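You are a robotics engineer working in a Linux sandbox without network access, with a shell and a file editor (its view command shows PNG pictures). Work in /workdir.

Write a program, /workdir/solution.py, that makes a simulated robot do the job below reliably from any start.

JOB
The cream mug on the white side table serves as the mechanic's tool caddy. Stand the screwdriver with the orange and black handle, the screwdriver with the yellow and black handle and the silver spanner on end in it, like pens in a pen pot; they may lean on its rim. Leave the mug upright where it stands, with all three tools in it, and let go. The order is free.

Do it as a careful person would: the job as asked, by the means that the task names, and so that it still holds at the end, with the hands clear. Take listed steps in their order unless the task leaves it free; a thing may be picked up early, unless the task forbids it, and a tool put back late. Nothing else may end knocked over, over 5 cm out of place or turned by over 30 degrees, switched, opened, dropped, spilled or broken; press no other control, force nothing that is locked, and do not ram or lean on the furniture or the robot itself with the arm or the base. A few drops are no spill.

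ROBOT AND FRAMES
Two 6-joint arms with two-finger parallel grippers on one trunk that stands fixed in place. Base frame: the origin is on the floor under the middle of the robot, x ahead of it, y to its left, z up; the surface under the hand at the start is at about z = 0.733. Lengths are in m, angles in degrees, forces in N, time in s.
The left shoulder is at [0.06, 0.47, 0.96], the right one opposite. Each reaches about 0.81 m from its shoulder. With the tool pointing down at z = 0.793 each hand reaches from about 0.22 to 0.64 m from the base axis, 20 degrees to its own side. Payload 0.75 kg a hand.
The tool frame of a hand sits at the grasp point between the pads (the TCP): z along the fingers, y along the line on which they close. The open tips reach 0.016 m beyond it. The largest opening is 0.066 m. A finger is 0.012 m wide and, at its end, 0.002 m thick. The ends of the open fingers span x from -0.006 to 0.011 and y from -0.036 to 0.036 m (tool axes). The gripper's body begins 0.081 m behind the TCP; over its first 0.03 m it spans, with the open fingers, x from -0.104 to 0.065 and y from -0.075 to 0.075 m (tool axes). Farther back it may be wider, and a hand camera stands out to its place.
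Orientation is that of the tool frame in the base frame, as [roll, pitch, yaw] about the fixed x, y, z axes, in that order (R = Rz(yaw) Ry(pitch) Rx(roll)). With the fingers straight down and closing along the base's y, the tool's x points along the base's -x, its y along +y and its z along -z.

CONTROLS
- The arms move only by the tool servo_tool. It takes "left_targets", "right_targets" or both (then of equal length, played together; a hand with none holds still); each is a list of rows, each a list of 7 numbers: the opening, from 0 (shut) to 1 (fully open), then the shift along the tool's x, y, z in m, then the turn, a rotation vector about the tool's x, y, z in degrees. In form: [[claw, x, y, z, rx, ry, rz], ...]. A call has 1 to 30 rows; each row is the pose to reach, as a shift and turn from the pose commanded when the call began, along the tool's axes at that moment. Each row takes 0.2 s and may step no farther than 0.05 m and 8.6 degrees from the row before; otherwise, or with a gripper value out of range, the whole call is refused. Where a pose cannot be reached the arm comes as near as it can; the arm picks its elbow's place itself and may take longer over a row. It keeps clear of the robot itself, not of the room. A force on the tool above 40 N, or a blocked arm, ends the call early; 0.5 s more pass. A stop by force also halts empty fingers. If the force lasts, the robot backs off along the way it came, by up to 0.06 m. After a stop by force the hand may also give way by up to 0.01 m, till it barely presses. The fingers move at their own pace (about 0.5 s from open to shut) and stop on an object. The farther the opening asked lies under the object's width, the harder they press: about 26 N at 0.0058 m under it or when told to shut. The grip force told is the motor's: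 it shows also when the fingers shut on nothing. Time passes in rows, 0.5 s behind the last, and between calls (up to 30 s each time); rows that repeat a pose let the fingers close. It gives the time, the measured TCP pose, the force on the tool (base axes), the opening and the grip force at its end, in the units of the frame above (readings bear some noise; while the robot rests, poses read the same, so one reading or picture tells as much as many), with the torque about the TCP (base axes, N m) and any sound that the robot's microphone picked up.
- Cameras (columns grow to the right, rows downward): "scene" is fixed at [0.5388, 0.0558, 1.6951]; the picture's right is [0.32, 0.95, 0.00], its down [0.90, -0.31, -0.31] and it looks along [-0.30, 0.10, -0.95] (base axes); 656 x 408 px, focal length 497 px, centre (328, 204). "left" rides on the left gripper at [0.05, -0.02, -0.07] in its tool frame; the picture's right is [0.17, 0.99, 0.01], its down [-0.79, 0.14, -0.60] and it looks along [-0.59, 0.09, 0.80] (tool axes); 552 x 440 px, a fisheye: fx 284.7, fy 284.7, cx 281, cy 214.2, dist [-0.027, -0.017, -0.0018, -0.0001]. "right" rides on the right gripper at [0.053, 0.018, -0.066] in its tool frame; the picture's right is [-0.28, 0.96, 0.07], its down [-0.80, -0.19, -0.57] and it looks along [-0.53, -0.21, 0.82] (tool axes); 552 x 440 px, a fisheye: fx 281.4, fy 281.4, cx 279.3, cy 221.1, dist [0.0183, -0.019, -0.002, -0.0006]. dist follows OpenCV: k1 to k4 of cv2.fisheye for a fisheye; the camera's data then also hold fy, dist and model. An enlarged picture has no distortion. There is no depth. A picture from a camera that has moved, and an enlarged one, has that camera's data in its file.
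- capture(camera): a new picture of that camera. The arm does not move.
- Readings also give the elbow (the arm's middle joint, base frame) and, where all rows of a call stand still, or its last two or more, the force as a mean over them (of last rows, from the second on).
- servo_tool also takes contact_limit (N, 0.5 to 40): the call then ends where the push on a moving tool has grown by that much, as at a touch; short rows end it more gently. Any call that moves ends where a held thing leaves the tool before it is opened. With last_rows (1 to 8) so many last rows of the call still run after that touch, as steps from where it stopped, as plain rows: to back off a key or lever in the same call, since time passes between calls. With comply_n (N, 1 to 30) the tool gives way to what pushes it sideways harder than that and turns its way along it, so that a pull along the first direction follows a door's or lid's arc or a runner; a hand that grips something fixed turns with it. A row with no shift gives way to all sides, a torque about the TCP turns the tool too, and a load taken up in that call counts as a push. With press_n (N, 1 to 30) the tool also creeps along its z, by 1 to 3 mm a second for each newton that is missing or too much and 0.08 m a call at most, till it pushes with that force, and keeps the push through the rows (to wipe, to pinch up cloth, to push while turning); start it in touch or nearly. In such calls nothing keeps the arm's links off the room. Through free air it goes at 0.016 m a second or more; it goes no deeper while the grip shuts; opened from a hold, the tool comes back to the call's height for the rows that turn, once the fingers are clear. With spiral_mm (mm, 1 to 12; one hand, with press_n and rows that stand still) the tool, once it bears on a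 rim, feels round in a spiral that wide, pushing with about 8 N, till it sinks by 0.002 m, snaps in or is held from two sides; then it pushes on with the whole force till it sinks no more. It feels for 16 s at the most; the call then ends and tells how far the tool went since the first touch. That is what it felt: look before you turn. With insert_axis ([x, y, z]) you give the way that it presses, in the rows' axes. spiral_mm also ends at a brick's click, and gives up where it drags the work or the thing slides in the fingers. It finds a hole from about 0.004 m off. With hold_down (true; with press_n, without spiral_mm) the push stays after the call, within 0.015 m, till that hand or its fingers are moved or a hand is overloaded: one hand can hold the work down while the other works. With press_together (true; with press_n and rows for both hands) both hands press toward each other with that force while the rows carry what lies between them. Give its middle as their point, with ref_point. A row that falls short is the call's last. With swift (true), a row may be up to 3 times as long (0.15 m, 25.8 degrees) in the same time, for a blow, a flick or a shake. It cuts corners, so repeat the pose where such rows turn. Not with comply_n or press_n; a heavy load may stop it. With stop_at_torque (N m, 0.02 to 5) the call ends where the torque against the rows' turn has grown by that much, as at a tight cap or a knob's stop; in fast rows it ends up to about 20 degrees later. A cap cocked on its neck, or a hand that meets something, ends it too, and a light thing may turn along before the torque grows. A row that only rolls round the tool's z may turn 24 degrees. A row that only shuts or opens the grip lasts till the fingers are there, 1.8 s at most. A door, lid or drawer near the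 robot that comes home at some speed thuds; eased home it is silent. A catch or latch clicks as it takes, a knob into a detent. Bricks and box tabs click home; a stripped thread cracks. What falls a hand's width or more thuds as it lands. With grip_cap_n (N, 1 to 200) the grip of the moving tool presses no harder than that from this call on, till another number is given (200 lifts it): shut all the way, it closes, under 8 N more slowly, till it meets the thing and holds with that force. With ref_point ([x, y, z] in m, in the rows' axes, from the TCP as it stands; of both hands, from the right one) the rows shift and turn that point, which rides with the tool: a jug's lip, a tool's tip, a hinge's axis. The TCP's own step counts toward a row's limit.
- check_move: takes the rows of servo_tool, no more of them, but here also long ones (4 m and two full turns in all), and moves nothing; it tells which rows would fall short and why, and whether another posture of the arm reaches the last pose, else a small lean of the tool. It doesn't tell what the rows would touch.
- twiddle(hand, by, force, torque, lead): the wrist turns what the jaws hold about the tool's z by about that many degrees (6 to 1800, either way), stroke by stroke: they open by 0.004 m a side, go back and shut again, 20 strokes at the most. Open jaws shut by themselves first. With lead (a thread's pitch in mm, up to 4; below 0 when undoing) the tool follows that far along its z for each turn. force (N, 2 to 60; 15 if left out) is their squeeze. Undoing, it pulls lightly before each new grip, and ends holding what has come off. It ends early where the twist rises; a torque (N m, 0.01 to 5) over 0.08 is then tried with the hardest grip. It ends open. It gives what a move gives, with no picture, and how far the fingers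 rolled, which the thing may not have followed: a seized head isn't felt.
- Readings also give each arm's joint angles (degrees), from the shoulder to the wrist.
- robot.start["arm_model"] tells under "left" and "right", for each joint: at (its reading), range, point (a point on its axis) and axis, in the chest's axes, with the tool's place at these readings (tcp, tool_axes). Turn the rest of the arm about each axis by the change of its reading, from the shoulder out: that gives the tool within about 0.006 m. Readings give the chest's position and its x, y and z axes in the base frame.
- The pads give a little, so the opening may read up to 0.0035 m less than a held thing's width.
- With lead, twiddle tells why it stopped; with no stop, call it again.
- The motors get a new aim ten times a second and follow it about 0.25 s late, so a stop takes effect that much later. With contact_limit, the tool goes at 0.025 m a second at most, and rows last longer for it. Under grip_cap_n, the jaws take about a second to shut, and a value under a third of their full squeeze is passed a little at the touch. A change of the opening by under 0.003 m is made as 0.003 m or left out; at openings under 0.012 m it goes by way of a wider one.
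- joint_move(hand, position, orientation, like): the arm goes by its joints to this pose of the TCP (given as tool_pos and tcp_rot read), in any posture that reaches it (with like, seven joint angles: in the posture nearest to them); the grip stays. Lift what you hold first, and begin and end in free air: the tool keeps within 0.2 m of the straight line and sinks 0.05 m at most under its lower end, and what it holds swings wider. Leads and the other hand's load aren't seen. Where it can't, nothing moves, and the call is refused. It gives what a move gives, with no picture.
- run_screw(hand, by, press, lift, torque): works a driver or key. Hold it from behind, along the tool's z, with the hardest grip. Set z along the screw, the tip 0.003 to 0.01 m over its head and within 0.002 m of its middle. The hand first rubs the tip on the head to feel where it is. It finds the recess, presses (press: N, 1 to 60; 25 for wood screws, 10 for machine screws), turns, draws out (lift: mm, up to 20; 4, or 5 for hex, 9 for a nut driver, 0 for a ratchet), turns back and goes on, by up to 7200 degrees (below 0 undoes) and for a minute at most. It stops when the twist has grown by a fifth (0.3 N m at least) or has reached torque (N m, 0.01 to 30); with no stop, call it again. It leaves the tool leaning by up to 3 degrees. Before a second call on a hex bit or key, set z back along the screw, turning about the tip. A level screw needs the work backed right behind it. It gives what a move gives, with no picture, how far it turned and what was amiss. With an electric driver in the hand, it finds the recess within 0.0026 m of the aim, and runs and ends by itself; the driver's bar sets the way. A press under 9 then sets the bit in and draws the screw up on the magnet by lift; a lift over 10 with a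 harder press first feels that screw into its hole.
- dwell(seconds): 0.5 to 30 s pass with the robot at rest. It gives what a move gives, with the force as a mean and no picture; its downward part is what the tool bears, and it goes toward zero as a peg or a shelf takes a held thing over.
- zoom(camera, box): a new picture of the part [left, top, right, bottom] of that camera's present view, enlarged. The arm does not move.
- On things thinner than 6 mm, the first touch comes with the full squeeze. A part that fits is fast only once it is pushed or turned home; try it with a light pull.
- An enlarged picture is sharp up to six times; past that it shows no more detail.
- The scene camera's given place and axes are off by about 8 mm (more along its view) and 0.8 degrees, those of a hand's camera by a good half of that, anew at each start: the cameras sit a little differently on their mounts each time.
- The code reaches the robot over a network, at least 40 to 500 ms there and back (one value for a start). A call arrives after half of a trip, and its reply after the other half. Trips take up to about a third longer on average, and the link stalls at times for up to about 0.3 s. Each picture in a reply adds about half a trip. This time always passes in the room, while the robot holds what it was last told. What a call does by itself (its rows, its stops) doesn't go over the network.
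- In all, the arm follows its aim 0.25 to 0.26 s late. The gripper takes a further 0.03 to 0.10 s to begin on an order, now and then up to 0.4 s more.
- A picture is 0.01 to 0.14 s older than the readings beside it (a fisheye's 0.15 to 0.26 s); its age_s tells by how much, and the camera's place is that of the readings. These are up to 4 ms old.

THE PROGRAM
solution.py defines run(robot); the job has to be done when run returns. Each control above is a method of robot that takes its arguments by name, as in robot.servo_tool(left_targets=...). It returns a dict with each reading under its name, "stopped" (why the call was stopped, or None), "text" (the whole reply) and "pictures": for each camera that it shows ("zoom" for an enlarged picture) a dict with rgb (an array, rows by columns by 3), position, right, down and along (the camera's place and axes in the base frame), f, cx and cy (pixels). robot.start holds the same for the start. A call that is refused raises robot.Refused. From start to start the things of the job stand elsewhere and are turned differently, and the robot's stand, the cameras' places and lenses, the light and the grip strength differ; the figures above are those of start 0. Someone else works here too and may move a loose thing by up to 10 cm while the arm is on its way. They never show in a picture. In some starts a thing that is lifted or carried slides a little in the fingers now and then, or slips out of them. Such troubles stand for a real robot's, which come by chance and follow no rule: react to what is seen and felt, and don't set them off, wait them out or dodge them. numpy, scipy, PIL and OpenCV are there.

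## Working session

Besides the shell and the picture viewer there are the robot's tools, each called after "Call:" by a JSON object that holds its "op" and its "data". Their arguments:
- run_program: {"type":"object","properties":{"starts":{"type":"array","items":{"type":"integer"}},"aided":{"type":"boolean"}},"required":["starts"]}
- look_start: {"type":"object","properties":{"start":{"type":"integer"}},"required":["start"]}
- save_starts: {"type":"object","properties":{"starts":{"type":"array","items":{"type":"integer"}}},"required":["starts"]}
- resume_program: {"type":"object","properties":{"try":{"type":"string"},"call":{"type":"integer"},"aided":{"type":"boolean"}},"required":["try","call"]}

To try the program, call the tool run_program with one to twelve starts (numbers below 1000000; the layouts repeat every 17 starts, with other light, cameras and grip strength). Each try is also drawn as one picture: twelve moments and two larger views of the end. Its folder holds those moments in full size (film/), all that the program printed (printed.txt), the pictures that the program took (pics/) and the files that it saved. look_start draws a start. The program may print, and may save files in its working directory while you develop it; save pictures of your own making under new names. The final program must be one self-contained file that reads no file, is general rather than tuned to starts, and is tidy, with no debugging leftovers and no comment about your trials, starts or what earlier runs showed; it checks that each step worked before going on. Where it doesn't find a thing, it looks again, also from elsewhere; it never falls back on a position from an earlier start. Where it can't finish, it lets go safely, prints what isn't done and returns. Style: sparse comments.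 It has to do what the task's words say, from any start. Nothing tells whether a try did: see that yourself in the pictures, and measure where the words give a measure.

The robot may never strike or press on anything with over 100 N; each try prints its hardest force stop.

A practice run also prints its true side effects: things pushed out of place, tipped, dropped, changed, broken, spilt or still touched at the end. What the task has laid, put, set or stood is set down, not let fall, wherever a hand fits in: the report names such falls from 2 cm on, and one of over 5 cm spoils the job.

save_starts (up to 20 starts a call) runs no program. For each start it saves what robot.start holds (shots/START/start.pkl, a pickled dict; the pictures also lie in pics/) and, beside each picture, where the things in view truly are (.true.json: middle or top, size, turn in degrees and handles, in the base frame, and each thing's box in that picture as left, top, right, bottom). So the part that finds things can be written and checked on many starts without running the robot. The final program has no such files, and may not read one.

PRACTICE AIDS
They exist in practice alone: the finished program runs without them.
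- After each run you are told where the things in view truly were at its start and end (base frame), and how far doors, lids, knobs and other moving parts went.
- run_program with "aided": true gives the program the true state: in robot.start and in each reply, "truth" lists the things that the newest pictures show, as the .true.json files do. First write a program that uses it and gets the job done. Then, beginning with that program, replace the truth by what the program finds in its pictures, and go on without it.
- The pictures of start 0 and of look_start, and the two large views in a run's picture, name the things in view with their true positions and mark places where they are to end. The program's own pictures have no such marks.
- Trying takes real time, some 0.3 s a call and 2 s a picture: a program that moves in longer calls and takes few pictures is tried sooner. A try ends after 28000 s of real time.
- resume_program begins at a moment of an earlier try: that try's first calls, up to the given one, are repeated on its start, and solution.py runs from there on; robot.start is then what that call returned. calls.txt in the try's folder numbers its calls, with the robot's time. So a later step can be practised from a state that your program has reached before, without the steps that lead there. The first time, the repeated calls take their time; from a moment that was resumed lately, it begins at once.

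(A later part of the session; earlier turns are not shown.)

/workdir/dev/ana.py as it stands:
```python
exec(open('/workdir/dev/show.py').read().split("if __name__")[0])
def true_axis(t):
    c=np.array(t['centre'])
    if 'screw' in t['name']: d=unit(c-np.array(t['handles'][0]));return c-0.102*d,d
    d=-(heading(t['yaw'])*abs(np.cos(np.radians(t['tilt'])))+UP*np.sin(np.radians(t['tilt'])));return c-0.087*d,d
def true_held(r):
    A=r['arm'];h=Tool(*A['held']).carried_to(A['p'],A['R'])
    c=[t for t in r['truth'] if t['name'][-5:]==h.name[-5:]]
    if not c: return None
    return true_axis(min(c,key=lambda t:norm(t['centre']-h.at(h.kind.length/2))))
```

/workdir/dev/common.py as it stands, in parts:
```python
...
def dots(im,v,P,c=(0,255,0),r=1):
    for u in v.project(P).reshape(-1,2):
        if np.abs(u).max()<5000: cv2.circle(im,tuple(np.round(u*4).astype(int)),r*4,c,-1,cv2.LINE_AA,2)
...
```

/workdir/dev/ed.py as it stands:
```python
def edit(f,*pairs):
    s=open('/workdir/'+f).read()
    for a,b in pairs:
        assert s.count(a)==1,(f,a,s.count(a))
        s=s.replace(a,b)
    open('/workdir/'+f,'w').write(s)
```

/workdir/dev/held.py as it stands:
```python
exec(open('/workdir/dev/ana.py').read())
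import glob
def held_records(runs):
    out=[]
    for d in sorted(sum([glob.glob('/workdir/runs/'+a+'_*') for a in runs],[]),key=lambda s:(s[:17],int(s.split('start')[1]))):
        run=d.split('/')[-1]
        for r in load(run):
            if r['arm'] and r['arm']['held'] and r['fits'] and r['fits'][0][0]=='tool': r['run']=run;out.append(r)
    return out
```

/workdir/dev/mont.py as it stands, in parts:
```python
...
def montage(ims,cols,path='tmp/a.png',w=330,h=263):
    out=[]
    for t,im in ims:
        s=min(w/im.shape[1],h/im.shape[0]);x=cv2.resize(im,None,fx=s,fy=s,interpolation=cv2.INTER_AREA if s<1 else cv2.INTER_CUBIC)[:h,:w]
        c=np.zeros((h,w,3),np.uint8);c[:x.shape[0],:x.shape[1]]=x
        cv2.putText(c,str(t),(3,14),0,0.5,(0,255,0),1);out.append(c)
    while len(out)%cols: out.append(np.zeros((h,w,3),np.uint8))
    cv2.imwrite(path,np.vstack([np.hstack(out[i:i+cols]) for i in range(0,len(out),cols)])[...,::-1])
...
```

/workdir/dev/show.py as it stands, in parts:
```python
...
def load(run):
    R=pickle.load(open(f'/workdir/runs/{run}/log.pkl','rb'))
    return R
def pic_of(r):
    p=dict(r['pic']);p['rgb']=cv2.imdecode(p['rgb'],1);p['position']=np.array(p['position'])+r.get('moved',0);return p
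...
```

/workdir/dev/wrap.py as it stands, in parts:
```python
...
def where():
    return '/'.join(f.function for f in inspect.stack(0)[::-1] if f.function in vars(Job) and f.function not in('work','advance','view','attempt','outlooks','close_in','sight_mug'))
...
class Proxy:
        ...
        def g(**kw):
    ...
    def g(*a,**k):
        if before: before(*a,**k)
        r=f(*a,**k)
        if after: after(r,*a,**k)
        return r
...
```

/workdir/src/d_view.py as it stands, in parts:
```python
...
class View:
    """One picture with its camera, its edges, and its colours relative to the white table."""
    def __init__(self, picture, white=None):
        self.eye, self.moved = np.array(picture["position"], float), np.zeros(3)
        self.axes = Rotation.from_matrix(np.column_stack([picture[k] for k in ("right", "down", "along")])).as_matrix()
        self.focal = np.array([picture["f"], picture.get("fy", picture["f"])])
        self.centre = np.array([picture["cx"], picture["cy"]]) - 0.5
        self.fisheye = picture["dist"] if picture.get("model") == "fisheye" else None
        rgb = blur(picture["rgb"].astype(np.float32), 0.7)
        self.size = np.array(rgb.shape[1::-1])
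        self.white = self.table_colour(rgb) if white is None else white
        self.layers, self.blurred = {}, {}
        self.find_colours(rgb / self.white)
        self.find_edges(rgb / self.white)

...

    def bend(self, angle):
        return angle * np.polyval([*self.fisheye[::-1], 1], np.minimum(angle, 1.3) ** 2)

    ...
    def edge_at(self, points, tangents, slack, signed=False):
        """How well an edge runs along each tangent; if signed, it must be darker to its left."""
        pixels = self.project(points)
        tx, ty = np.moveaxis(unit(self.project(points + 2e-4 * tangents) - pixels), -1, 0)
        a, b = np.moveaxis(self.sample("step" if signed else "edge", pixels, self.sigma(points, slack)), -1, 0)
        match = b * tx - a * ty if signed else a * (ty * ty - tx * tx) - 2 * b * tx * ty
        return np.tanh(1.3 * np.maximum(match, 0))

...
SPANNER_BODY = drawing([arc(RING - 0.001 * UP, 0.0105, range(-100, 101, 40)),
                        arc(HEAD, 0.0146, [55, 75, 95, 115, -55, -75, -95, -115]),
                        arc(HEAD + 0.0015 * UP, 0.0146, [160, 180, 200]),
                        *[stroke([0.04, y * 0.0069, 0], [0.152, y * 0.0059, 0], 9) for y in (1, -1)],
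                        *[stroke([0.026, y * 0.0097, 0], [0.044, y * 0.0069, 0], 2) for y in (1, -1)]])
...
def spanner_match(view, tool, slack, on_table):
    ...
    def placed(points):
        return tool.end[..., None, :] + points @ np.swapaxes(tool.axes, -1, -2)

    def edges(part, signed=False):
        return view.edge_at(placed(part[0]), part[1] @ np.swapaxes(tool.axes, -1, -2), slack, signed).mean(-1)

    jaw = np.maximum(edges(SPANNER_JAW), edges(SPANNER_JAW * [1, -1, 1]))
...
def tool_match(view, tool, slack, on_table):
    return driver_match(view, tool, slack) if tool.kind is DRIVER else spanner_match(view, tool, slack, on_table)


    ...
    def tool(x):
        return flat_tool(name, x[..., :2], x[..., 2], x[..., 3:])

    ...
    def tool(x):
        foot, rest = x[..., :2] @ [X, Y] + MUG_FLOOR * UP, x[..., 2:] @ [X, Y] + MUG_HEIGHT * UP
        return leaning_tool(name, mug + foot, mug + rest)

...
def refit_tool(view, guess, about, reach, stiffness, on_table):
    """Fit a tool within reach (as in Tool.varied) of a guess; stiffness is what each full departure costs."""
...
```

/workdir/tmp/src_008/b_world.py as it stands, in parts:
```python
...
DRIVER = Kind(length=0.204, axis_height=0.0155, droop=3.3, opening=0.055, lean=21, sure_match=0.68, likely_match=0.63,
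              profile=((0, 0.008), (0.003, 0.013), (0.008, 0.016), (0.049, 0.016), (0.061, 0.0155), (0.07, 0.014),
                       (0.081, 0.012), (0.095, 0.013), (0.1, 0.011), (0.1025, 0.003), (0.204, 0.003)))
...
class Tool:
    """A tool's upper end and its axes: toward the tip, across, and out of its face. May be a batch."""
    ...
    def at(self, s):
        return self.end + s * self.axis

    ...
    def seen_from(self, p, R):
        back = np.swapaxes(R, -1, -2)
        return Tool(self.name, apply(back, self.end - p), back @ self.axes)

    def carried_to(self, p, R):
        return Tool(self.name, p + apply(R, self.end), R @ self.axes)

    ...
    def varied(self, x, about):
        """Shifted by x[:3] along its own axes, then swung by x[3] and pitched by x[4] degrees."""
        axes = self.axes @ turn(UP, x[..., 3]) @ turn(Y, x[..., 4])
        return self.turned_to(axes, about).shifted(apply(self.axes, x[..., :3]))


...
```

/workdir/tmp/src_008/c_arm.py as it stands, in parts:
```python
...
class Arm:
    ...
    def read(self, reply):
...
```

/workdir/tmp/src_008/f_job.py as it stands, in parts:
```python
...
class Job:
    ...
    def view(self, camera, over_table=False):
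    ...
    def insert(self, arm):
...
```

View /workdir/tmp/a.png

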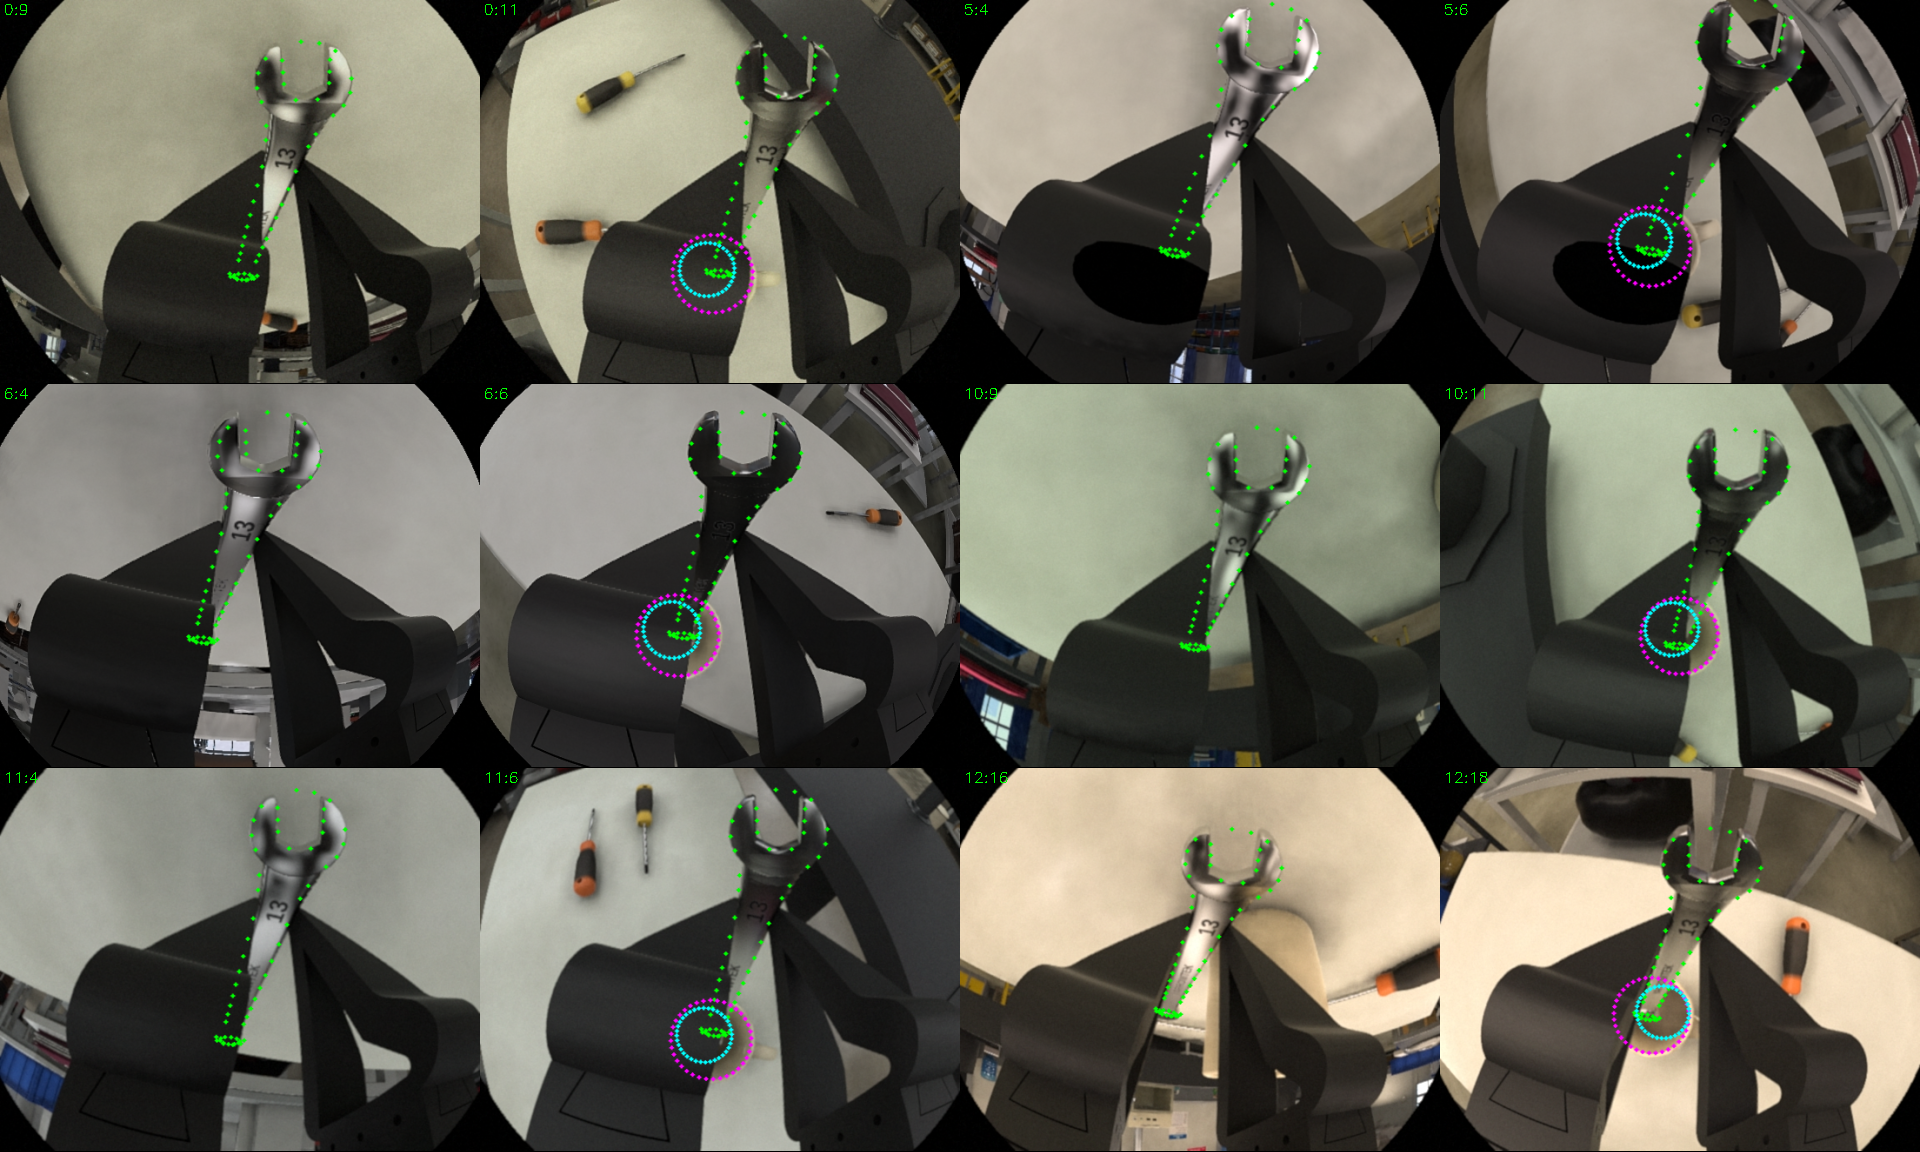

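```bash
cd /workdir && cat > tmp/t.py <<'P'
exec(open('/workdir/dev/held.py').read())
H=held_records(['008'])
for k,r in enumerate(H):
    f=r['fits'][0]
    if sys.argv[1] in f[1] and r['tag']=='pick' and H[k+1]['tag']=='insert':
        A=r['arm'];g0=Tool(f[1],f[5],f[6]).seen_from(A['p'],A['R']);o=r['run'][9:].rjust(2);st=0.047 if g0.kind is DRIVER else 0.055
        R=load(r['run']);i=r['i']
        while i==r['i'] or R[i]['tag']=='insert':
            q=R[i];A=q['arm'];v=View(pic_of(q),q['white']);g=g0.carried_to(A['p'],A['R'])
            t,s=refit_tool(v,g,st,[0.018,0.006,0.01,6,24],[0.03,0.06,0.06,0.06,0.1],False)
            raw=tool_match(v,t[None],0.0007,False)[0];d=(t.at(0.015)-g.at(0.015))@g.axes*1e3;e=(t.tip-g.tip)@g.axes*1e3
            o+=' | %.2f h %2.0f %2.0f %2.0f t %3.0f %3.0f'%(raw,*d,*e[1:]);i+=1
        print(o)
P
(python tmp/t.py spanner > tmp/h1.txt & python tmp/t.py screw > tmp/h2.txt; wait); cat tmp/h1.txt; echo; cat tmp/h2.txt
```

```text
 0 | 0.56 h -1 -2  4 t  12 -31 | 0.58 h -2 -3  5 t  12 -30 | 0.57 h -2 -3  6 t  10 -31 | 0.55 h -2 -2  5 t  10 -31 | 0.61 h -3 -3  6 t  11 -31
 2 | 0.67 h  0 -1  2 t  -3   1 | 0.58 h  1 -1 -1 t  -1  -0 | 0.61 h  0 -1  2 t  -2   2 | 0.60 h  1 -1 -0 t  -1   1 | 0.66 h  1 -1  1 t  -2   0
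 3 | 0.68 h -1 -3  1 t  -1   2 | 0.60 h -2 -2  1 t  -0   3 | 0.63 h -1 -3  2 t  -1   3 | 0.67 h -2 -2  2 t  -0   1 | 0.67 h -1 -2  2 t   1   2
 5 | 0.46 h -0 -1 -1 t   2  -3 | 0.47 h -3 -2  2 t  -3  -2 | 0.52 h -2 -2  2 t  10 -30 | 0.46 h -2 -2  2 t  -1  -3 | 0.49 h -2 -2  1 t   0  -2
 6 | 0.52 h -3 -2  6 t  11 -26 | 0.54 h -3 -2  7 t  12 -32 | 0.53 h -3 -2  7 t  12 -30 | 0.53 h -3 -2  6 t  11 -25 | 0.50 h -3 -3  6 t  11 -25
10 | 0.54 h -1 -1  2 t   6 -12 | 0.47 h -0 -1  1 t   7 -15 | 0.48 h  0 -1  1 t   7 -15 | 0.52 h  1 -1  0 t   7 -15 | 0.49 h -0 -2  2 t   7 -14
11 | 0.49 h  1 -1  2 t   6 -13 | 0.44 h -1 -2  4 t   6 -15 | 0.45 h -0 -2  3 t   7 -16 | 0.42 h  0 -1  2 t   1  -1 | 0.42 h -0 -2  3 t   4  -7
12 | 0.65 h  1 -2 -3 t  -2  -4 | 0.65 h -1 -1 -1 t  -2  -2 | 0.62 h  1 -1 -2 t  -1  -1 | 0.61 h -0 -1 -1 t   1  -5 | 0.69 h -1 -1 -2 t   0  -2
13 | 0.73 h -4 -2 -2 t   2   2 | 0.61 h -6 -1  2 t   2  -4 | 0.66 h -6 -1  1 t   0  -7 | 0.63 h -6 -2  1 t   2  -8 | 0.59 h -6 -2  3 t   2  -9
14 | 0.68 h  1 -0 -2 t   2  -0 | 0.64 h -0 -1  2 t   4  -1 | 0.65 h -0 -1  3 t   3  -0 | 0.68 h  1 -1  2 t   3  -1 | 0.74 h -1 -1  4 t   3  -0
15 | 0.70 h -1 -1  3 t  -1   1 | 0.69 h  0 -0  1 t   1  -9 | 0.70 h -1 -2  5 t   1  -9 | 0.68 h  1 -1  1 t   1  -9 | 0.71 h -1 -2  5 t   2  -8
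16 | 0.71 h -1 -1 -2 t  -0  -0 | 0.67 h -1  0 -2 t  -0   0 | 0.66 h -1 -1  2 t  -0   0 | 0.69 h -1 -1  2 t  -0   0 | 0.72 h -1 -1  2 t   0  -1

 0 | 0.84 h  1 -1  5 t   7   3 | 0.74 h -1  0 10 t   3  -2 | 0.77 h  0  0  9 t   3  -2 | 0.78 h  0  0  9 t   2  -1 | 0.79 h -0  0  9 t   3  -2
 0 | 0.79 h -1 -1  5 t   4  -2 | 0.79 h -1 -0  4 t   3  -1 | 0.80 h -1 -1  8 t   1  -3 | 0.72 h  0 -0  6 t   2  -6 | 0.68 h -0 -1 14 t   2 -30
 2 | 0.77 h  2  2 -1 t  -0   1 | 0.75 h  1  0  4 t  -1  -2 | 0.75 h  2  0  1 t  -1   1 | 0.79 h  1  0  5 t  -1  -1 | 0.77 h  1  1  4 t  -1  -1
 2 | 0.82 h  3 -3  1 t  19  -2 | 0.77 h  0 -2  3 t  15  -1 | 0.77 h  1 -2  3 t  14  -2 | 0.82 h  2 -3  3 t  14  -1 | 0.80 h  1 -2  3 t  15  -1
 3 | 0.78 h -2  1 -1 t  -9   2 | 0.78 h -2  1 -1 t  -9   0 | 0.76 h -2  1 -1 t  -9   1 | 0.82 h -2  1 -2 t  -9   5 | 0.81 h -2  1 -3 t  -9   7
 3 | 0.75 h  0  0 -1 t   3   1 | 0.77 h -2 -1  0 t   1   1 | 0.73 h -2  1 -0 t   1   2 | 0.76 h -1  0  1 t   3   2 | 0.78 h -0  0  1 t   3   1
 5 | 0.81 h  2  0  4 t  -0  -8 | 0.78 h  1  0  4 t  -1 -17 | 0.76 h  2  1  1 t  -1 -13 | 0.79 h  1  1  3 t  -1 -15 | 0.82 h  1  0  4 t  -1 -15
 5 | 0.79 h  1  2  3 t  -9  -4 | 0.74 h  1  1  4 t  -2  -8 | 0.74 h  1  0  4 t   2  -9 | 0.76 h  1  0  3 t   1  -4 | 0.81 h  0  0  4 t   0  -6
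 6 | 0.80 h  1 -2  1 t   0   1 | 0.70 h  2 -0  3 t   2  -7 | 0.69 h  3 -1  3 t   1  -6 | 0.68 h  3 -0  4 t   0  -7 | 0.72 h  3 -0  3 t   2  -6
 6 | 0.77 h  2 -1  1 t   1   1 | 0.73 h  1 -1  1 t   0  -1 | 0.73 h  2 -0  5 t  -0   2 | 0.70 h  2  0  6 t  -0   1 | 0.73 h  2  0  6 t   0   0
10 | 0.85 h -1  2  2 t  -2  -3 | 0.78 h -2  1  3 t  -1  -8 | 0.83 h -1  2  1 t  -3  -1 | 0.85 h -1  2  1 t  -3  -2 | 0.83 h -1  2  2 t  -3  -1
10 | 0.82 h -0  2  1 t  -3  -5 | 0.77 h -0  2  2 t  -2  -5 | 0.77 h  0  2  2 t  -3  -7 | 0.77 h  1  3  1 t  -3  -2 | 0.81 h -0  2  1 t  -4  -1
11 | 0.82 h -2 -0 -0 t  -1  -3 | 0.83 h -3 -1 -1 t  -2   1 | 0.83 h -2  0 -2 t  -3   2 | 0.87 h -2  0 -2 t  -3   2 | 0.87 h -2  0 -2 t  -3   2
11 | 0.79 h  2  1  3 t  -6  -5 | 0.75 h  3  2  3 t  -5  -6 | 0.76 h  2  2  3 t  -6  -5 | 0.79 h  2  1  4 t  -5  -8 | 0.74 h  2  1  3 t  -8  -5
12 | 0.82 h  1  0 -1 t  -2  -2 | 0.81 h  1  0 -1 t  -2  -3 | 0.79 h  1  0 -1 t  -1  -3 | 0.78 h  1  0 -0 t  -1  -3 | 0.82 h  1  0 -0 t  -2  -2
12 | 0.80 h  1 -1  1 t   8  -3 | 0.76 h  0 -1  0 t   7  -2 | 0.77 h  1 -1  0 t   8  -0 | 0.79 h  1 -1  1 t   9  -2 | 0.77 h  0 -1  0 t   8   2
13 | 0.81 h  5 -0  5 t   2 -11 | 0.75 h  3  0  4 t   2 -17 | 0.77 h  3  0  3 t   1 -18 | 0.76 h  4 -0  4 t   2 -18 | 0.77 h  4 -0  4 t   1 -17
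13 | 0.74 h -5  1  5 t   0 -31 | 0.75 h -6  1  6 t   1 -30 | 0.77 h -5  0  5 t   2 -27 | 0.81 h -6  0  8 t   3 -29 | 0.66 h -4  0  9 t   4 -34
14 | 0.81 h  1 -2  2 t  13  -4 | 0.75 h  2 -1  7 t   2  -5 | 0.72 h  4 -1  7 t   2  -5 | 0.74 h  3 -1  7 t   2  -6 | 0.79 h  2 -1  9 t   2  -6
14 | 0.66 h  3 -0  8 t  -5 -42 | 0.68 h  4  0  8 t  -4 -43 | 0.67 h  3  0  8 t  -4 -43 | 0.61 h  4 -0 12 t  -5 -56 | 0.43 h 17  1 -3 t  -2  18
15 | 0.89 h -0 -0  4 t   1   4 | 0.79 h -1 -0  3 t   2   2 | 0.81 h -0 -0  3 t   2  -0 | 0.82 h -0  0  6 t   2  -4 | 0.83 h -1  0  8 t   1 -10
15 | 0.76 h  2 -1  6 t   5   2 | 0.74 h  2 -1  6 t   5   2 | 0.71 h  2 -1 10 t   4   1 | 0.72 h  2 -0  9 t   5   1 | 0.73 h  1 -1  8 t   4  10
16 | 0.80 h  4  2  3 t -12  -3 | 0.75 h  2  2  2 t -12  -3 | 0.79 h  3  2  3 t -12  -3 | 0.81 h  4  2  3 t -12  -3 | 0.83 h  4  2  3 t -11  -3
16 | 0.77 h  0 -0 -1 t   3   4 | 0.71 h  0 -1  0 t   4   6 | 0.74 h  0 -0 -1 t   3   5 | 0.74 h  1 -0 -1 t   3   5 | 0.72 h  0  0  0 t   3   3
```

```bash
cd /workdir && cat > tmp/t.py <<'P'
exec(open('/workdir/dev/held.py').read())
H=held_records(['008']);reach,stiff=eval(sys.argv[1])
for k,r in enumerate(H):
    f=r['fits'][0]
    if 'spanner' in f[1] and r['tag']=='pick' and H[k+1]['tag']=='insert':
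        A=r['arm'];g0=Tool(f[1],f[5],f[6]);o=r['run'][9:].rjust(2);st=0.055
        t,s=refit_tool(View(pic_of(r),r['white']),g0,st,[0.01,0.005,0.008,3,3],[0.03,0.06,0.06,0.06,0.1],False)
        g0=t.seen_from(A['p'],A['R']);o+=' ref %.2f %s'%(s,(g0.tip*1e3).round())
        R=load(r['run']);i=r['i']+1
        while R[i]['tag']=='insert' and i<r['i']+4:
            q=R[i];A=q['arm'];v=View(pic_of(q),q['white']);g=g0.carried_to(A['p'],A['R']);o+=' |'
            for dp in (0,13,-13):
                t,s=refit_tool(v,g.varied(np.array([0,0,0,0,dp]),st),st,reach,stiff,False)
                e=(t.tip-g.tip)@g.axes*1e3
                o+=' %.2f %3.0f'%(s,e[2])
            i+=1
        print(o)
P
(python tmp/t.py "[0.018,0.002,0.007,1,24],[0.03,0.06,0.06,0.06,0.1]" > tmp/h1.txt & python tmp/t.py "[0.018,0.0015,0.005,0.6,24],[0.03,0.06,0.06,0.06,0.1]" > tmp/h2.txt; wait); cat tmp/h1.txt; echo; cat tmp/h2.txt
```

```text
 0 ref 0.37 [-117.    2.   36.] | 0.41  -1 0.39  -8 0.28  42 | 0.42 -13 0.36 -30 0.36  -7 | 0.38 -33 0.36 -32 0.32   8
 2 ref 0.66 [-122.   -3.   36.] | 0.56  -1 0.53  -1 0.53  -1 | 0.60   1 0.57   1 0.58   1 | 0.59   0 0.56   0 0.56   0
 3 ref 0.66 [-118.   -1.   30.] | 0.59   1 0.56   1 0.56   1 | 0.62   2 0.59   1 0.59   2 | 0.66  -1 0.63  -1 0.63  -0
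 5 ref 0.42 [-115.    2.   34.] | 0.40   0 0.37   0 0.40   0 | 0.45  -1 0.38  -1 0.41  -1 | 0.44   0 0.40  -0 0.40   0
 6 ref 0.42 [-114.    1.   61.] | 0.39  -2 0.36  -2 0.35  -2 | 0.39  -6 0.37  -6 0.36  -1 | 0.38  -2 0.33 -11 0.33  -2
10 ref 0.38 [-114.    3.   46.] | 0.35  -8 0.34  -8 0.30  -8 | 0.36  -4 0.34  -4 0.33   1 | 0.35  -6 0.33 -10 0.31  20
11 ref 0.44 [-121.    0.   34.] | 0.36  -1 0.33  -2 0.33   4 | 0.37  10 0.35  -2 0.35  10 | 0.41  -0 0.39  -3 0.38   3
12 ref 0.64 [-113.   -1.   63.] | 0.65   2 0.62   2 0.62   2 | 0.61   3 0.58   3 0.58   3 | 0.59   3 0.56   3 0.54  -1
13 ref 0.69 [-113.    2.   13.] | 0.60  -7 0.59  -7 0.55  -7 | 0.64  -9 0.63  -9 0.59  -9 | 0.62 -10 0.61 -10 0.57 -10
14 ref 0.67 [-117.    2.   36.] | 0.61  -1 0.58  -1 0.57  -1 | 0.62  -1 0.60  -0 0.59  -1 | 0.67  -2 0.65  -2 0.64  -2
15 ref 0.69 [-121.   -1.   34.] | 0.65 -10 0.63 -10 0.60 -10 | 0.64 -10 0.63 -10 0.60 -10 | 0.62 -10 0.61 -10 0.57 -10
16 ref 0.70 [-116.   -1.   29.] | 0.66   1 0.63   1 0.62   1 | 0.65   1 0.62   1 0.55  17 | 0.68   0 0.66   0 0.65   0

 0 ref 0.37 [-117.    2.   36.] | 0.40  -1 0.38  -1 0.36  -1 | 0.42 -13 0.36 -30 0.36  -8 | 0.38  -9 0.35 -32 0.32   8
 2 ref 0.66 [-122.   -3.   36.] | 0.55  -1 0.52  -1 0.52  -1 | 0.60   1 0.57   1 0.57   1 | 0.58   0 0.55   0 0.55   0
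 3 ref 0.66 [-118.   -1.   30.] | 0.59   1 0.56   1 0.56   1 | 0.62   2 0.59   2 0.59   2 | 0.65  -1 0.62  -1 0.62  -1
 5 ref 0.42 [-115.    2.   34.] | 0.38   0 0.36   0 0.39   0 | 0.44  -1 0.42  -1 0.40  -1 | 0.43  -0 0.41   0 0.39   0
 6 ref 0.42 [-114.    1.   61.] | 0.39  -2 0.36  -2 0.35  -2 | 0.39  -1 0.37  -6 0.36  -1 | 0.38  -2 0.32 -33 0.35  -2
10 ref 0.38 [-114.    3.   46.] | 0.34  -8 0.33  -8 0.29  -8 | 0.36   0 0.28  -9 0.33   0 | 0.32 -10 0.31 -11 0.31  20
11 ref 0.44 [-121.    0.   34.] | 0.33   2 0.33  -1 0.30  10 | 0.36   1 0.33  -1 0.34  10 | 0.41  -0 0.38  -3 0.38   3
12 ref 0.64 [-113.   -1.   63.] | 0.64   2 0.61   2 0.61   2 | 0.60   3 0.57   3 0.57   3 | 0.56  -1 0.55   3 0.55   3
13 ref 0.69 [-113.    2.   13.] | 0.60  -7 0.59  -7 0.55  -7 | 0.63  -9 0.63  -9 0.58  -9 | 0.62 -10 0.61 -10 0.57 -10
14 ref 0.67 [-117.    2.   36.] | 0.59  -1 0.56  -1 0.56  -1 | 0.62  -1 0.59  -1 0.59  -1 | 0.67  -2 0.64  -2 0.64  -2
15 ref 0.69 [-121.   -1.   34.] | 0.60 -10 0.59 -10 0.56 -10 | 0.59 -10 0.58 -10 0.57 -10 | 0.57 -10 0.56 -10 0.50 -10
16 ref 0.70 [-116.   -1.   29.] | 0.65   1 0.62   1 0.62   1 | 0.64   1 0.62   1 0.54  17 | 0.67   0 0.65   0 0.64   0
```

```bash
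cd /workdir && python - <<'P'
exec(open('/workdir/dev/held.py').read())
H=held_records(['008']);ims=[]
for k,r in enumerate(H):
    f=r['fits'][0]
    if f[1]=='spanner' and r['tag']=='pick' and H[k+1]['tag']=='insert' and r['run'][9:] in '0 3 5 6 10 11 12 13'.split():
        p=pic_of(r);A=r['arm'];v=View(p,r['white']);im=(255*(p['rgb']/255.)**0.6).astype(np.uint8)
        for d,c in((0.0,(255,0,0)),(0.004,(0,255,0)),(0.008,(0,0,255))):
            E=np.linspace([0.008,A['width']/2,0.016],[0.028,A['width']/2+d,-0.05],25)*[1,-1,1]
            dots(im,v,A['p']+E@A['R'].T,c,1)
        ims.append((r['run'][9:],im))
montage(ims,4,'/workdir/tmp/a.png',w=480,h=384)
P
```

```text
(no output)
```

View /workdir/tmp/a.png

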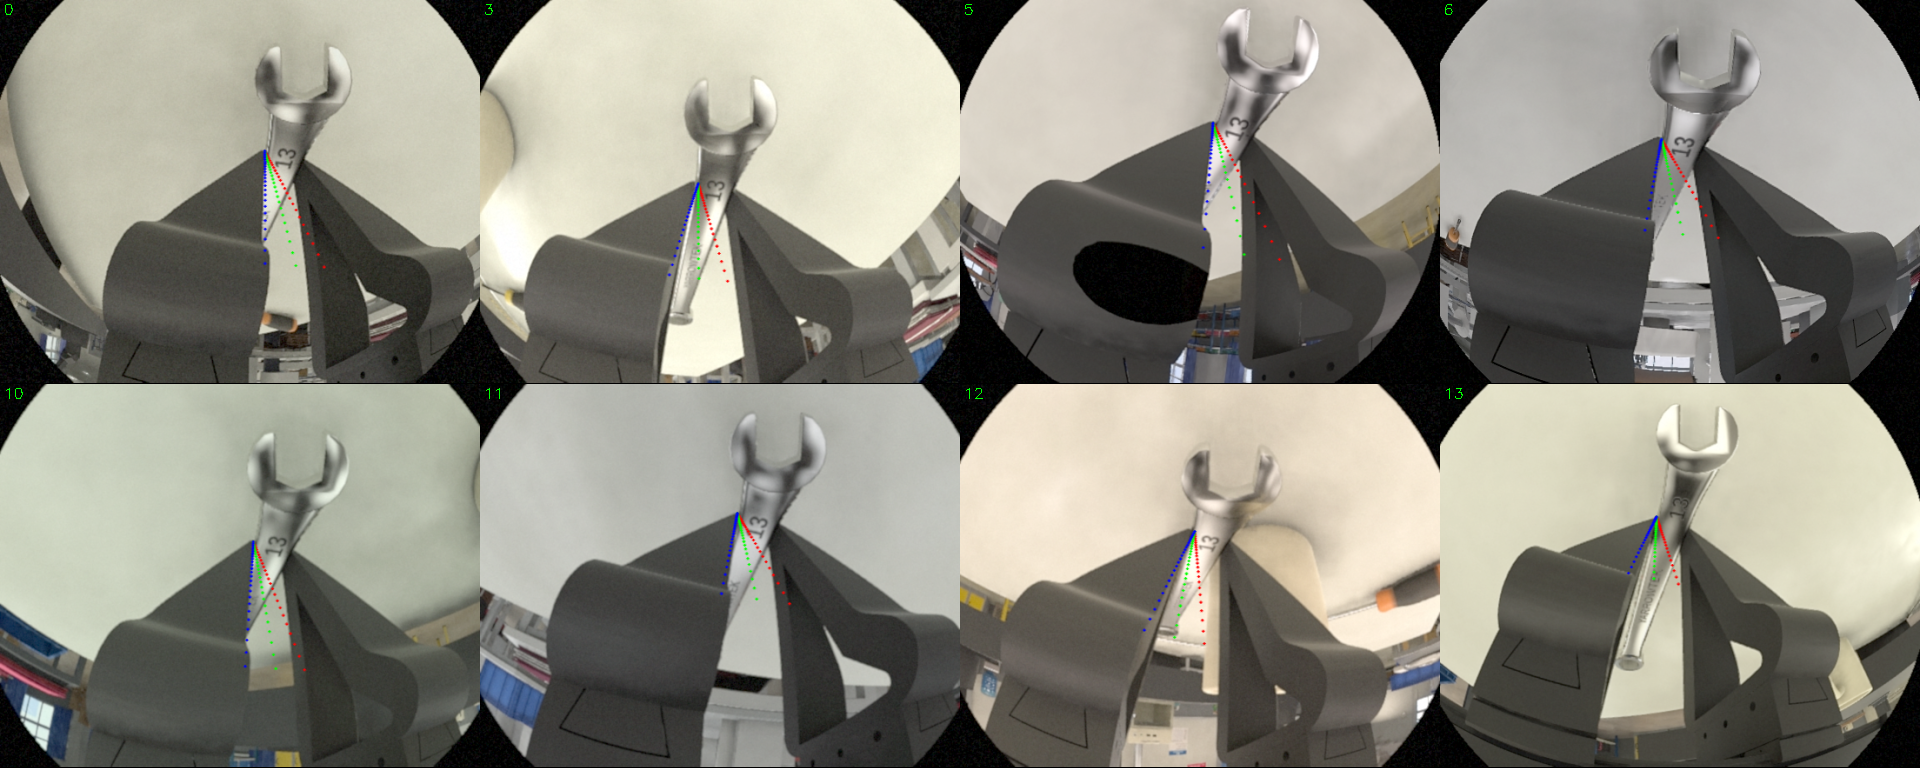

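```bash
cd /workdir && python - <<'P'
import sys;sys.path.insert(0,'dev')
from ed import edit
edit('src/d_view.py',
('''        self.layers, self.blurred = {}, {}
''','''        self.layers, self.blurred = {}, {}
        self.finger = np.zeros((2, 3))
'''),
('''    def bend(self, angle):''','''    def mask_finger(self, p, R, width):
        """Note the two planes through the camera that bound what the nearer finger hides."""
        side = np.sign((self.eye - p) @ R[:, 1])
        edge = np.array([[0.009, width / 2 - 0.0005, 0.016], [0.028, width / 2 + 0.0072, -0.05]]) * [1, side, 1]
        tip, root = p + edge @ R.T - self.eye
        self.finger = np.array([side * np.cross(tip, root), np.cross(tip, R[:, 1])])

    def hides(self, points):
        return ((points - self.eye) @ self.finger.T > 0).all(-1)

    def bend(self, angle):'''),
('''        return view.edge_at(placed(part[0]), part[1] @ np.swapaxes(tool.axes, -1, -2), slack, signed).mean(-1)
''','''        points, tangents = placed(part[0]), part[1] @ np.swapaxes(tool.axes, -1, -2)
        return np.where(view.hides(points), NEUTRAL, view.edge_at(points, tangents, slack, signed)).mean(-1)
'''))
P
cat > tmp/t.py <<'P'
exec(open('/workdir/dev/held.py').read())
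H=held_records(['008']);NEUTRAL,useref,reach,stiff=eval(sys.argv[1])
def V(r):
    A=r['arm'];v=View(pic_of(r),r['white']);v.mask_finger(A['p'],A['R'],A['width']);return v
for k,r in enumerate(H):
    f=r['fits'][0]
    if 'spanner' in f[1] and r['tag']=='pick' and H[k+1]['tag']=='insert':
        A=r['arm'];g0=Tool(f[1],f[5],f[6]);o=r['run'][9:].rjust(2);st=0.055
        t,s=refit_tool(V(r),g0,st,[0.01,0.005,0.008,3,3],[0.03,0.06,0.06,0.06,0.1],False)
        o+=' hid %.2f'%V(r).hides(t.end+SPANNER_BODY[0]@t.axes.T).mean()
        g0=(t if useref else g0).seen_from(A['p'],A['R']);o+=' ref %.2f %s'%(s,(g0.tip*1e3).round())
        R=load(r['run']);i=r['i']+1
        while R[i]['tag']=='insert' and i<r['i']+4:
            q=R[i];A=q['arm'];v=V(q);g=g0.carried_to(A['p'],A['R']);o+=' |'
            for dp in (0,13,-13):
                t,s=refit_tool(v,g.varied(np.array([0,0,0,0,dp]),st),st,reach,stiff,False)
                e=(t.tip-g.tip)@g.axes*1e3
                o+=' %.2f %3.0f'%(s,e[2])
            i+=1
        print(o)
P
(python tmp/t.py "0.6,1,[0.018,0.002,0.007,1,24],[0.03,0.06,0.06,0.06,0.1]" > tmp/h1.txt & python tmp/t.py "0.6,0,[0.018,0.004,0.007,2,24],[0.03,0.06,0.06,0.06,0.1]" > tmp/h2.txt; wait); cat tmp/h1.txt; echo; cat tmp/h2.txt
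```

```text
 0 hid 0.10 ref 0.33 [-117.   -1.   39.] | 0.32 -31 0.35 -31 0.30  65 | 0.33 -30 0.37 -30 0.31  65 | 0.37 -30 0.40 -30 0.30   2
 2 hid 0.62 ref 0.60 [-122.    2.   36.] | 0.64  -5 0.63 -15 0.61   9 | 0.66  -1 0.64  -8 0.64   6 | 0.64  -1 0.62 -14 0.62   9
 3 hid 0.56 ref 0.63 [-118.    1.   30.] | 0.65  -3 0.63  -8 0.63  11 | 0.65   3 0.61  -2 0.63   7 | 0.65   5 0.62 -10 0.63  12
 5 hid 0.10 ref 0.41 [-115.    1.   35.] | 0.41   1 0.39   0 0.40   0 | 0.41  -0 0.38  -1 0.39  -0 | 0.43   0 0.39   0 0.39   0
 6 hid 0.33 ref 0.45 [-113.    6.   58.] | 0.50  -2 0.49 -13 0.50  12 | 0.53  -3 0.48  -3 0.49  -2 | 0.48 -13 0.47 -43 0.47  -2
10 hid 0.15 ref 0.39 [-114.    1.   39.] | 0.44  14 0.39 -15 0.43  14 | 0.43  14 0.40 -21 0.42  14 | 0.40  14 0.40 -21 0.40  14
11 hid 0.28 ref 0.48 [-121.    5.   33.] | 0.44  15 0.40   3 0.44  15 | 0.48   9 0.44   9 0.49  27 | 0.51   5 0.48  -2 0.49  10
12 hid 0.59 ref 0.62 [-114.    2.   61.] | 0.65  -0 0.63  -4 0.62   4 | 0.64   0 0.62  -4 0.61   4 | 0.64   3 0.61  -2 0.61   8
13 hid 0.59 ref 0.62 [-113.    1.   16.] | 0.61  -4 0.60 -11 0.58   5 | 0.65  -4 0.64 -10 0.62   7 | 0.61  -8 0.60 -12 0.56  -1
14 hid 0.62 ref 0.62 [-117.   -0.   34.] | 0.63   2 0.60 -11 0.61  11 | 0.64  -1 0.62 -13 0.62  11 | 0.65   1 0.62  -7 0.63   8
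15 hid 0.62 ref 0.62 [-121.    0.   32.] | 0.65  -3 0.64  -9 0.62   5 | 0.65  -2 0.63 -13 0.62   3 | 0.65  -2 0.63  -9 0.62   4
16 hid 0.62 ref 0.63 [-115.    1.   31.] | 0.63  -9 0.63 -17 0.60   5 | 0.63  -7 0.63 -18 0.59   6 | 0.63  -9 0.63 -20 0.59   3

 0 hid 0.10 ref 0.33 [-117.    0.   36.] | 0.38  -0 0.41 -33 0.34  61 | 0.37 -32 0.41 -32 0.33  38 | 0.41 -33 0.44 -32 0.32   8
 2 hid 0.62 ref 0.60 [-121.    0.   36.] | 0.63  -6 0.62 -16 0.61  15 | 0.65  -2 0.63 -12 0.62   6 | 0.63  -1 0.62 -14 0.61   8
 3 hid 0.56 ref 0.63 [-119.    0.   32.] | 0.63   0 0.60  -4 0.59  20 | 0.61   6 0.58  -4 0.58  20 | 0.62   5 0.59  -9 0.60  20
 5 hid 0.10 ref 0.41 [-116.    0.   32.] | 0.44  -2 0.39  -2 0.40  -2 | 0.44  -3 0.39  -3 0.39  -3 | 0.43  -3 0.39  -3 0.39  -3
 6 hid 0.33 ref 0.45 [-113.    0.   60.] | 0.41 -11 0.44 -43 0.39  18 | 0.43 -32 0.47 -32 0.39  -1 | 0.43 -32 0.45 -32 0.37  24
10 hid 0.15 ref 0.39 [-115.   -0.   39.] | 0.42  14 0.38 -15 0.41  15 | 0.41  14 0.40 -20 0.37  14 | 0.39  14 0.40 -21 0.36  14
11 hid 0.28 ref 0.48 [-120.   -0.   36.] | 0.37  13 0.37 -65 0.35  17 | 0.41  12 0.37 -10 0.40  12 | 0.44   8 0.40  -1 0.42   8
12 hid 0.59 ref 0.62 [-114.   -0.   59.] | 0.65   4 0.62  -2 0.63   8 | 0.65   3 0.61  -2 0.63   8 | 0.64   7 0.60  -2 0.63  11
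13 hid 0.59 ref 0.62 [-117.   -0.   15.] | 0.60  -2 0.58  -7 0.57   9 | 0.64  -0 0.61  -6 0.61   7 | 0.59  -4 0.57  -9 0.57  16
14 hid 0.62 ref 0.62 [-117.    0.   36.] | 0.62  -2 0.62 -17 0.60   8 | 0.63  -7 0.62 -13 0.60   8 | 0.64   0 0.63 -16 0.61   7
15 hid 0.62 ref 0.62 [-121.   -0.   35.] | 0.63  -6 0.63 -16 0.57  13 | 0.63  -8 0.63 -15 0.57  12 | 0.63  -7 0.62 -13 0.57  -1
16 hid 0.62 ref 0.63 [-117.    0.   29.] | 0.64  -1 0.62 -12 0.60  15 | 0.63  -2 0.61 -11 0.61  21 | 0.63  -5 0.61 -12 0.60  20
```

```bash
cd /workdir && sed -i 's/side \* np.cross(tip, root)/side * np.cross(root, tip)/' src/d_view.py && (python tmp/t.py "0.6,1,[0.018,0.002,0.007,1,24],[0.03,0.06,0.06,0.06,0.1]" > tmp/h1.txt & python tmp/t.py "0.6,0,[0.018,0.004,0.007,2,24],[0.03,0.06,0.06,0.06,0.1]" > tmp/h2.txt; wait); cat tmp/h1.txt; echo; cat tmp/h2.txt
```

```text
 0 hid 0.51 ref 0.64 [-117.    2.   33.] | 0.68  -7 0.66  -8 0.64  -5 | 0.67 -11 0.67 -12 0.62 -10 | 0.67 -11 0.66 -12 0.62 -10
 2 hid 0.00 ref 0.66 [-122.   -3.   36.] | 0.56  -1 0.53  -1 0.53  -1 | 0.61   1 0.58   1 0.58   1 | 0.59   0 0.56   0 0.56   0
 3 hid 0.13 ref 0.65 [-118.   -1.   30.] | 0.60   1 0.57   1 0.55   6 | 0.62   2 0.59   1 0.59   2 | 0.66  -0 0.63  -0 0.63  -0
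 5 hid 0.51 ref 0.66 [-116.    1.   33.] | 0.68  -8 0.67 -10 0.63  -6 | 0.68  -6 0.67  -9 0.64  -4 | 0.68  -5 0.66  -7 0.64  -3
 6 hid 0.33 ref 0.63 [-112.   -0.   59.] | 0.58  -2 0.55  -4 0.55   3 | 0.57  -0 0.55  -4 0.54  -0 | 0.60  -1 0.57  -1 0.57  -0
10 hid 0.46 ref 0.67 [-114.    1.   38.] | 0.66   1 0.63  -2 0.63   6 | 0.67   4 0.63   3 0.65   5 | 0.68   4 0.64   3 0.65   4
11 hid 0.38 ref 0.65 [-121.   -1.   34.] | 0.61   3 0.58   1 0.59   5 | 0.62   4 0.59   2 0.60   6 | 0.65   4 0.61   2 0.62   6
12 hid 0.05 ref 0.64 [-113.   -2.   63.] | 0.64   2 0.61   2 0.61   2 | 0.61   3 0.57   3 0.58   3 | 0.59   3 0.56   3 0.56   2
13 hid 0.03 ref 0.70 [-113.    2.   13.] | 0.60  -7 0.59  -7 0.55  -7 | 0.64  -9 0.63  -9 0.59  -9 | 0.62 -10 0.61 -10 0.57 -10
14 hid 0.00 ref 0.67 [-117.    2.   36.] | 0.61  -1 0.58  -1 0.57  -1 | 0.62  -0 0.60  -0 0.59  -1 | 0.67  -2 0.65  -2 0.64  -2
15 hid 0.00 ref 0.69 [-121.   -1.   33.] | 0.64 -11 0.63 -11 0.60 -10 | 0.65 -10 0.63 -10 0.60 -10 | 0.62 -10 0.61 -10 0.58 -10
16 hid 0.00 ref 0.70 [-116.   -1.   29.] | 0.66   1 0.63   1 0.63   1 | 0.65   1 0.62   1 0.55  17 | 0.68   0 0.66   0 0.65   0

 0 hid 0.51 ref 0.64 [-117.    0.   36.] | 0.64  -1 0.62  -3 0.59   5 | 0.65  -4 0.64  -6 0.59  -2 | 0.65  -4 0.64  -6 0.58  14
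 2 hid 0.00 ref 0.66 [-121.    0.   36.] | 0.57  -0 0.54  -0 0.54  -0 | 0.60   2 0.57   2 0.57   2 | 0.60   1 0.57   1 0.57   1
 3 hid 0.13 ref 0.65 [-119.    0.   32.] | 0.58   3 0.55   3 0.55   3 | 0.59   3 0.56   3 0.56   3 | 0.64   1 0.62   1 0.61   1
 5 hid 0.51 ref 0.66 [-116.    0.   32.] | 0.68  -5 0.66  -8 0.64  -1 | 0.67  -3 0.65  -9 0.64   1 | 0.67  -1 0.65  -6 0.64   3
 6 hid 0.33 ref 0.63 [-113.    0.   60.] | 0.64   3 0.63  -2 0.60   5 | 0.63  -2 0.62  -3 0.59   1 | 0.66  -1 0.65  -2 0.62   0
10 hid 0.46 ref 0.67 [-115.   -0.   39.] | 0.65   6 0.62   1 0.63   7 | 0.66   6 0.62   4 0.64   8 | 0.67   5 0.63   4 0.65   7
11 hid 0.38 ref 0.65 [-120.   -0.   36.] | 0.62   1 0.59  -2 0.59   4 | 0.62   3 0.60  -1 0.60   5 | 0.64   1 0.61  -2 0.61   7
12 hid 0.05 ref 0.64 [-114.   -0.   59.] | 0.64  -2 0.61  -2 0.61  -2 | 0.62  -1 0.59  -1 0.59  -1 | 0.59  -5 0.57  -5 0.57  -2
13 hid 0.03 ref 0.70 [-117.   -0.   15.] | 0.58  -4 0.56  -4 0.54  -4 | 0.66  -7 0.63  -7 0.62  -7 | 0.60  -8 0.58  -8 0.55  -8
14 hid 0.00 ref 0.67 [-117.    0.   36.] | 0.59  -1 0.57  -1 0.56  -1 | 0.61  -0 0.58  -0 0.57  -0 | 0.66  -2 0.63  -2 0.63  -2
15 hid 0.00 ref 0.69 [-121.   -0.   35.] | 0.68  -9 0.69  -9 0.63  -9 | 0.67  -9 0.66  -9 0.62  -9 | 0.65  -9 0.64  -9 0.61  -9
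16 hid 0.00 ref 0.70 [-117.    0.   29.] | 0.67   0 0.64   0 0.64   0 | 0.65   0 0.63   0 0.62   0 | 0.69  -0 0.66  -0 0.65  -0
```

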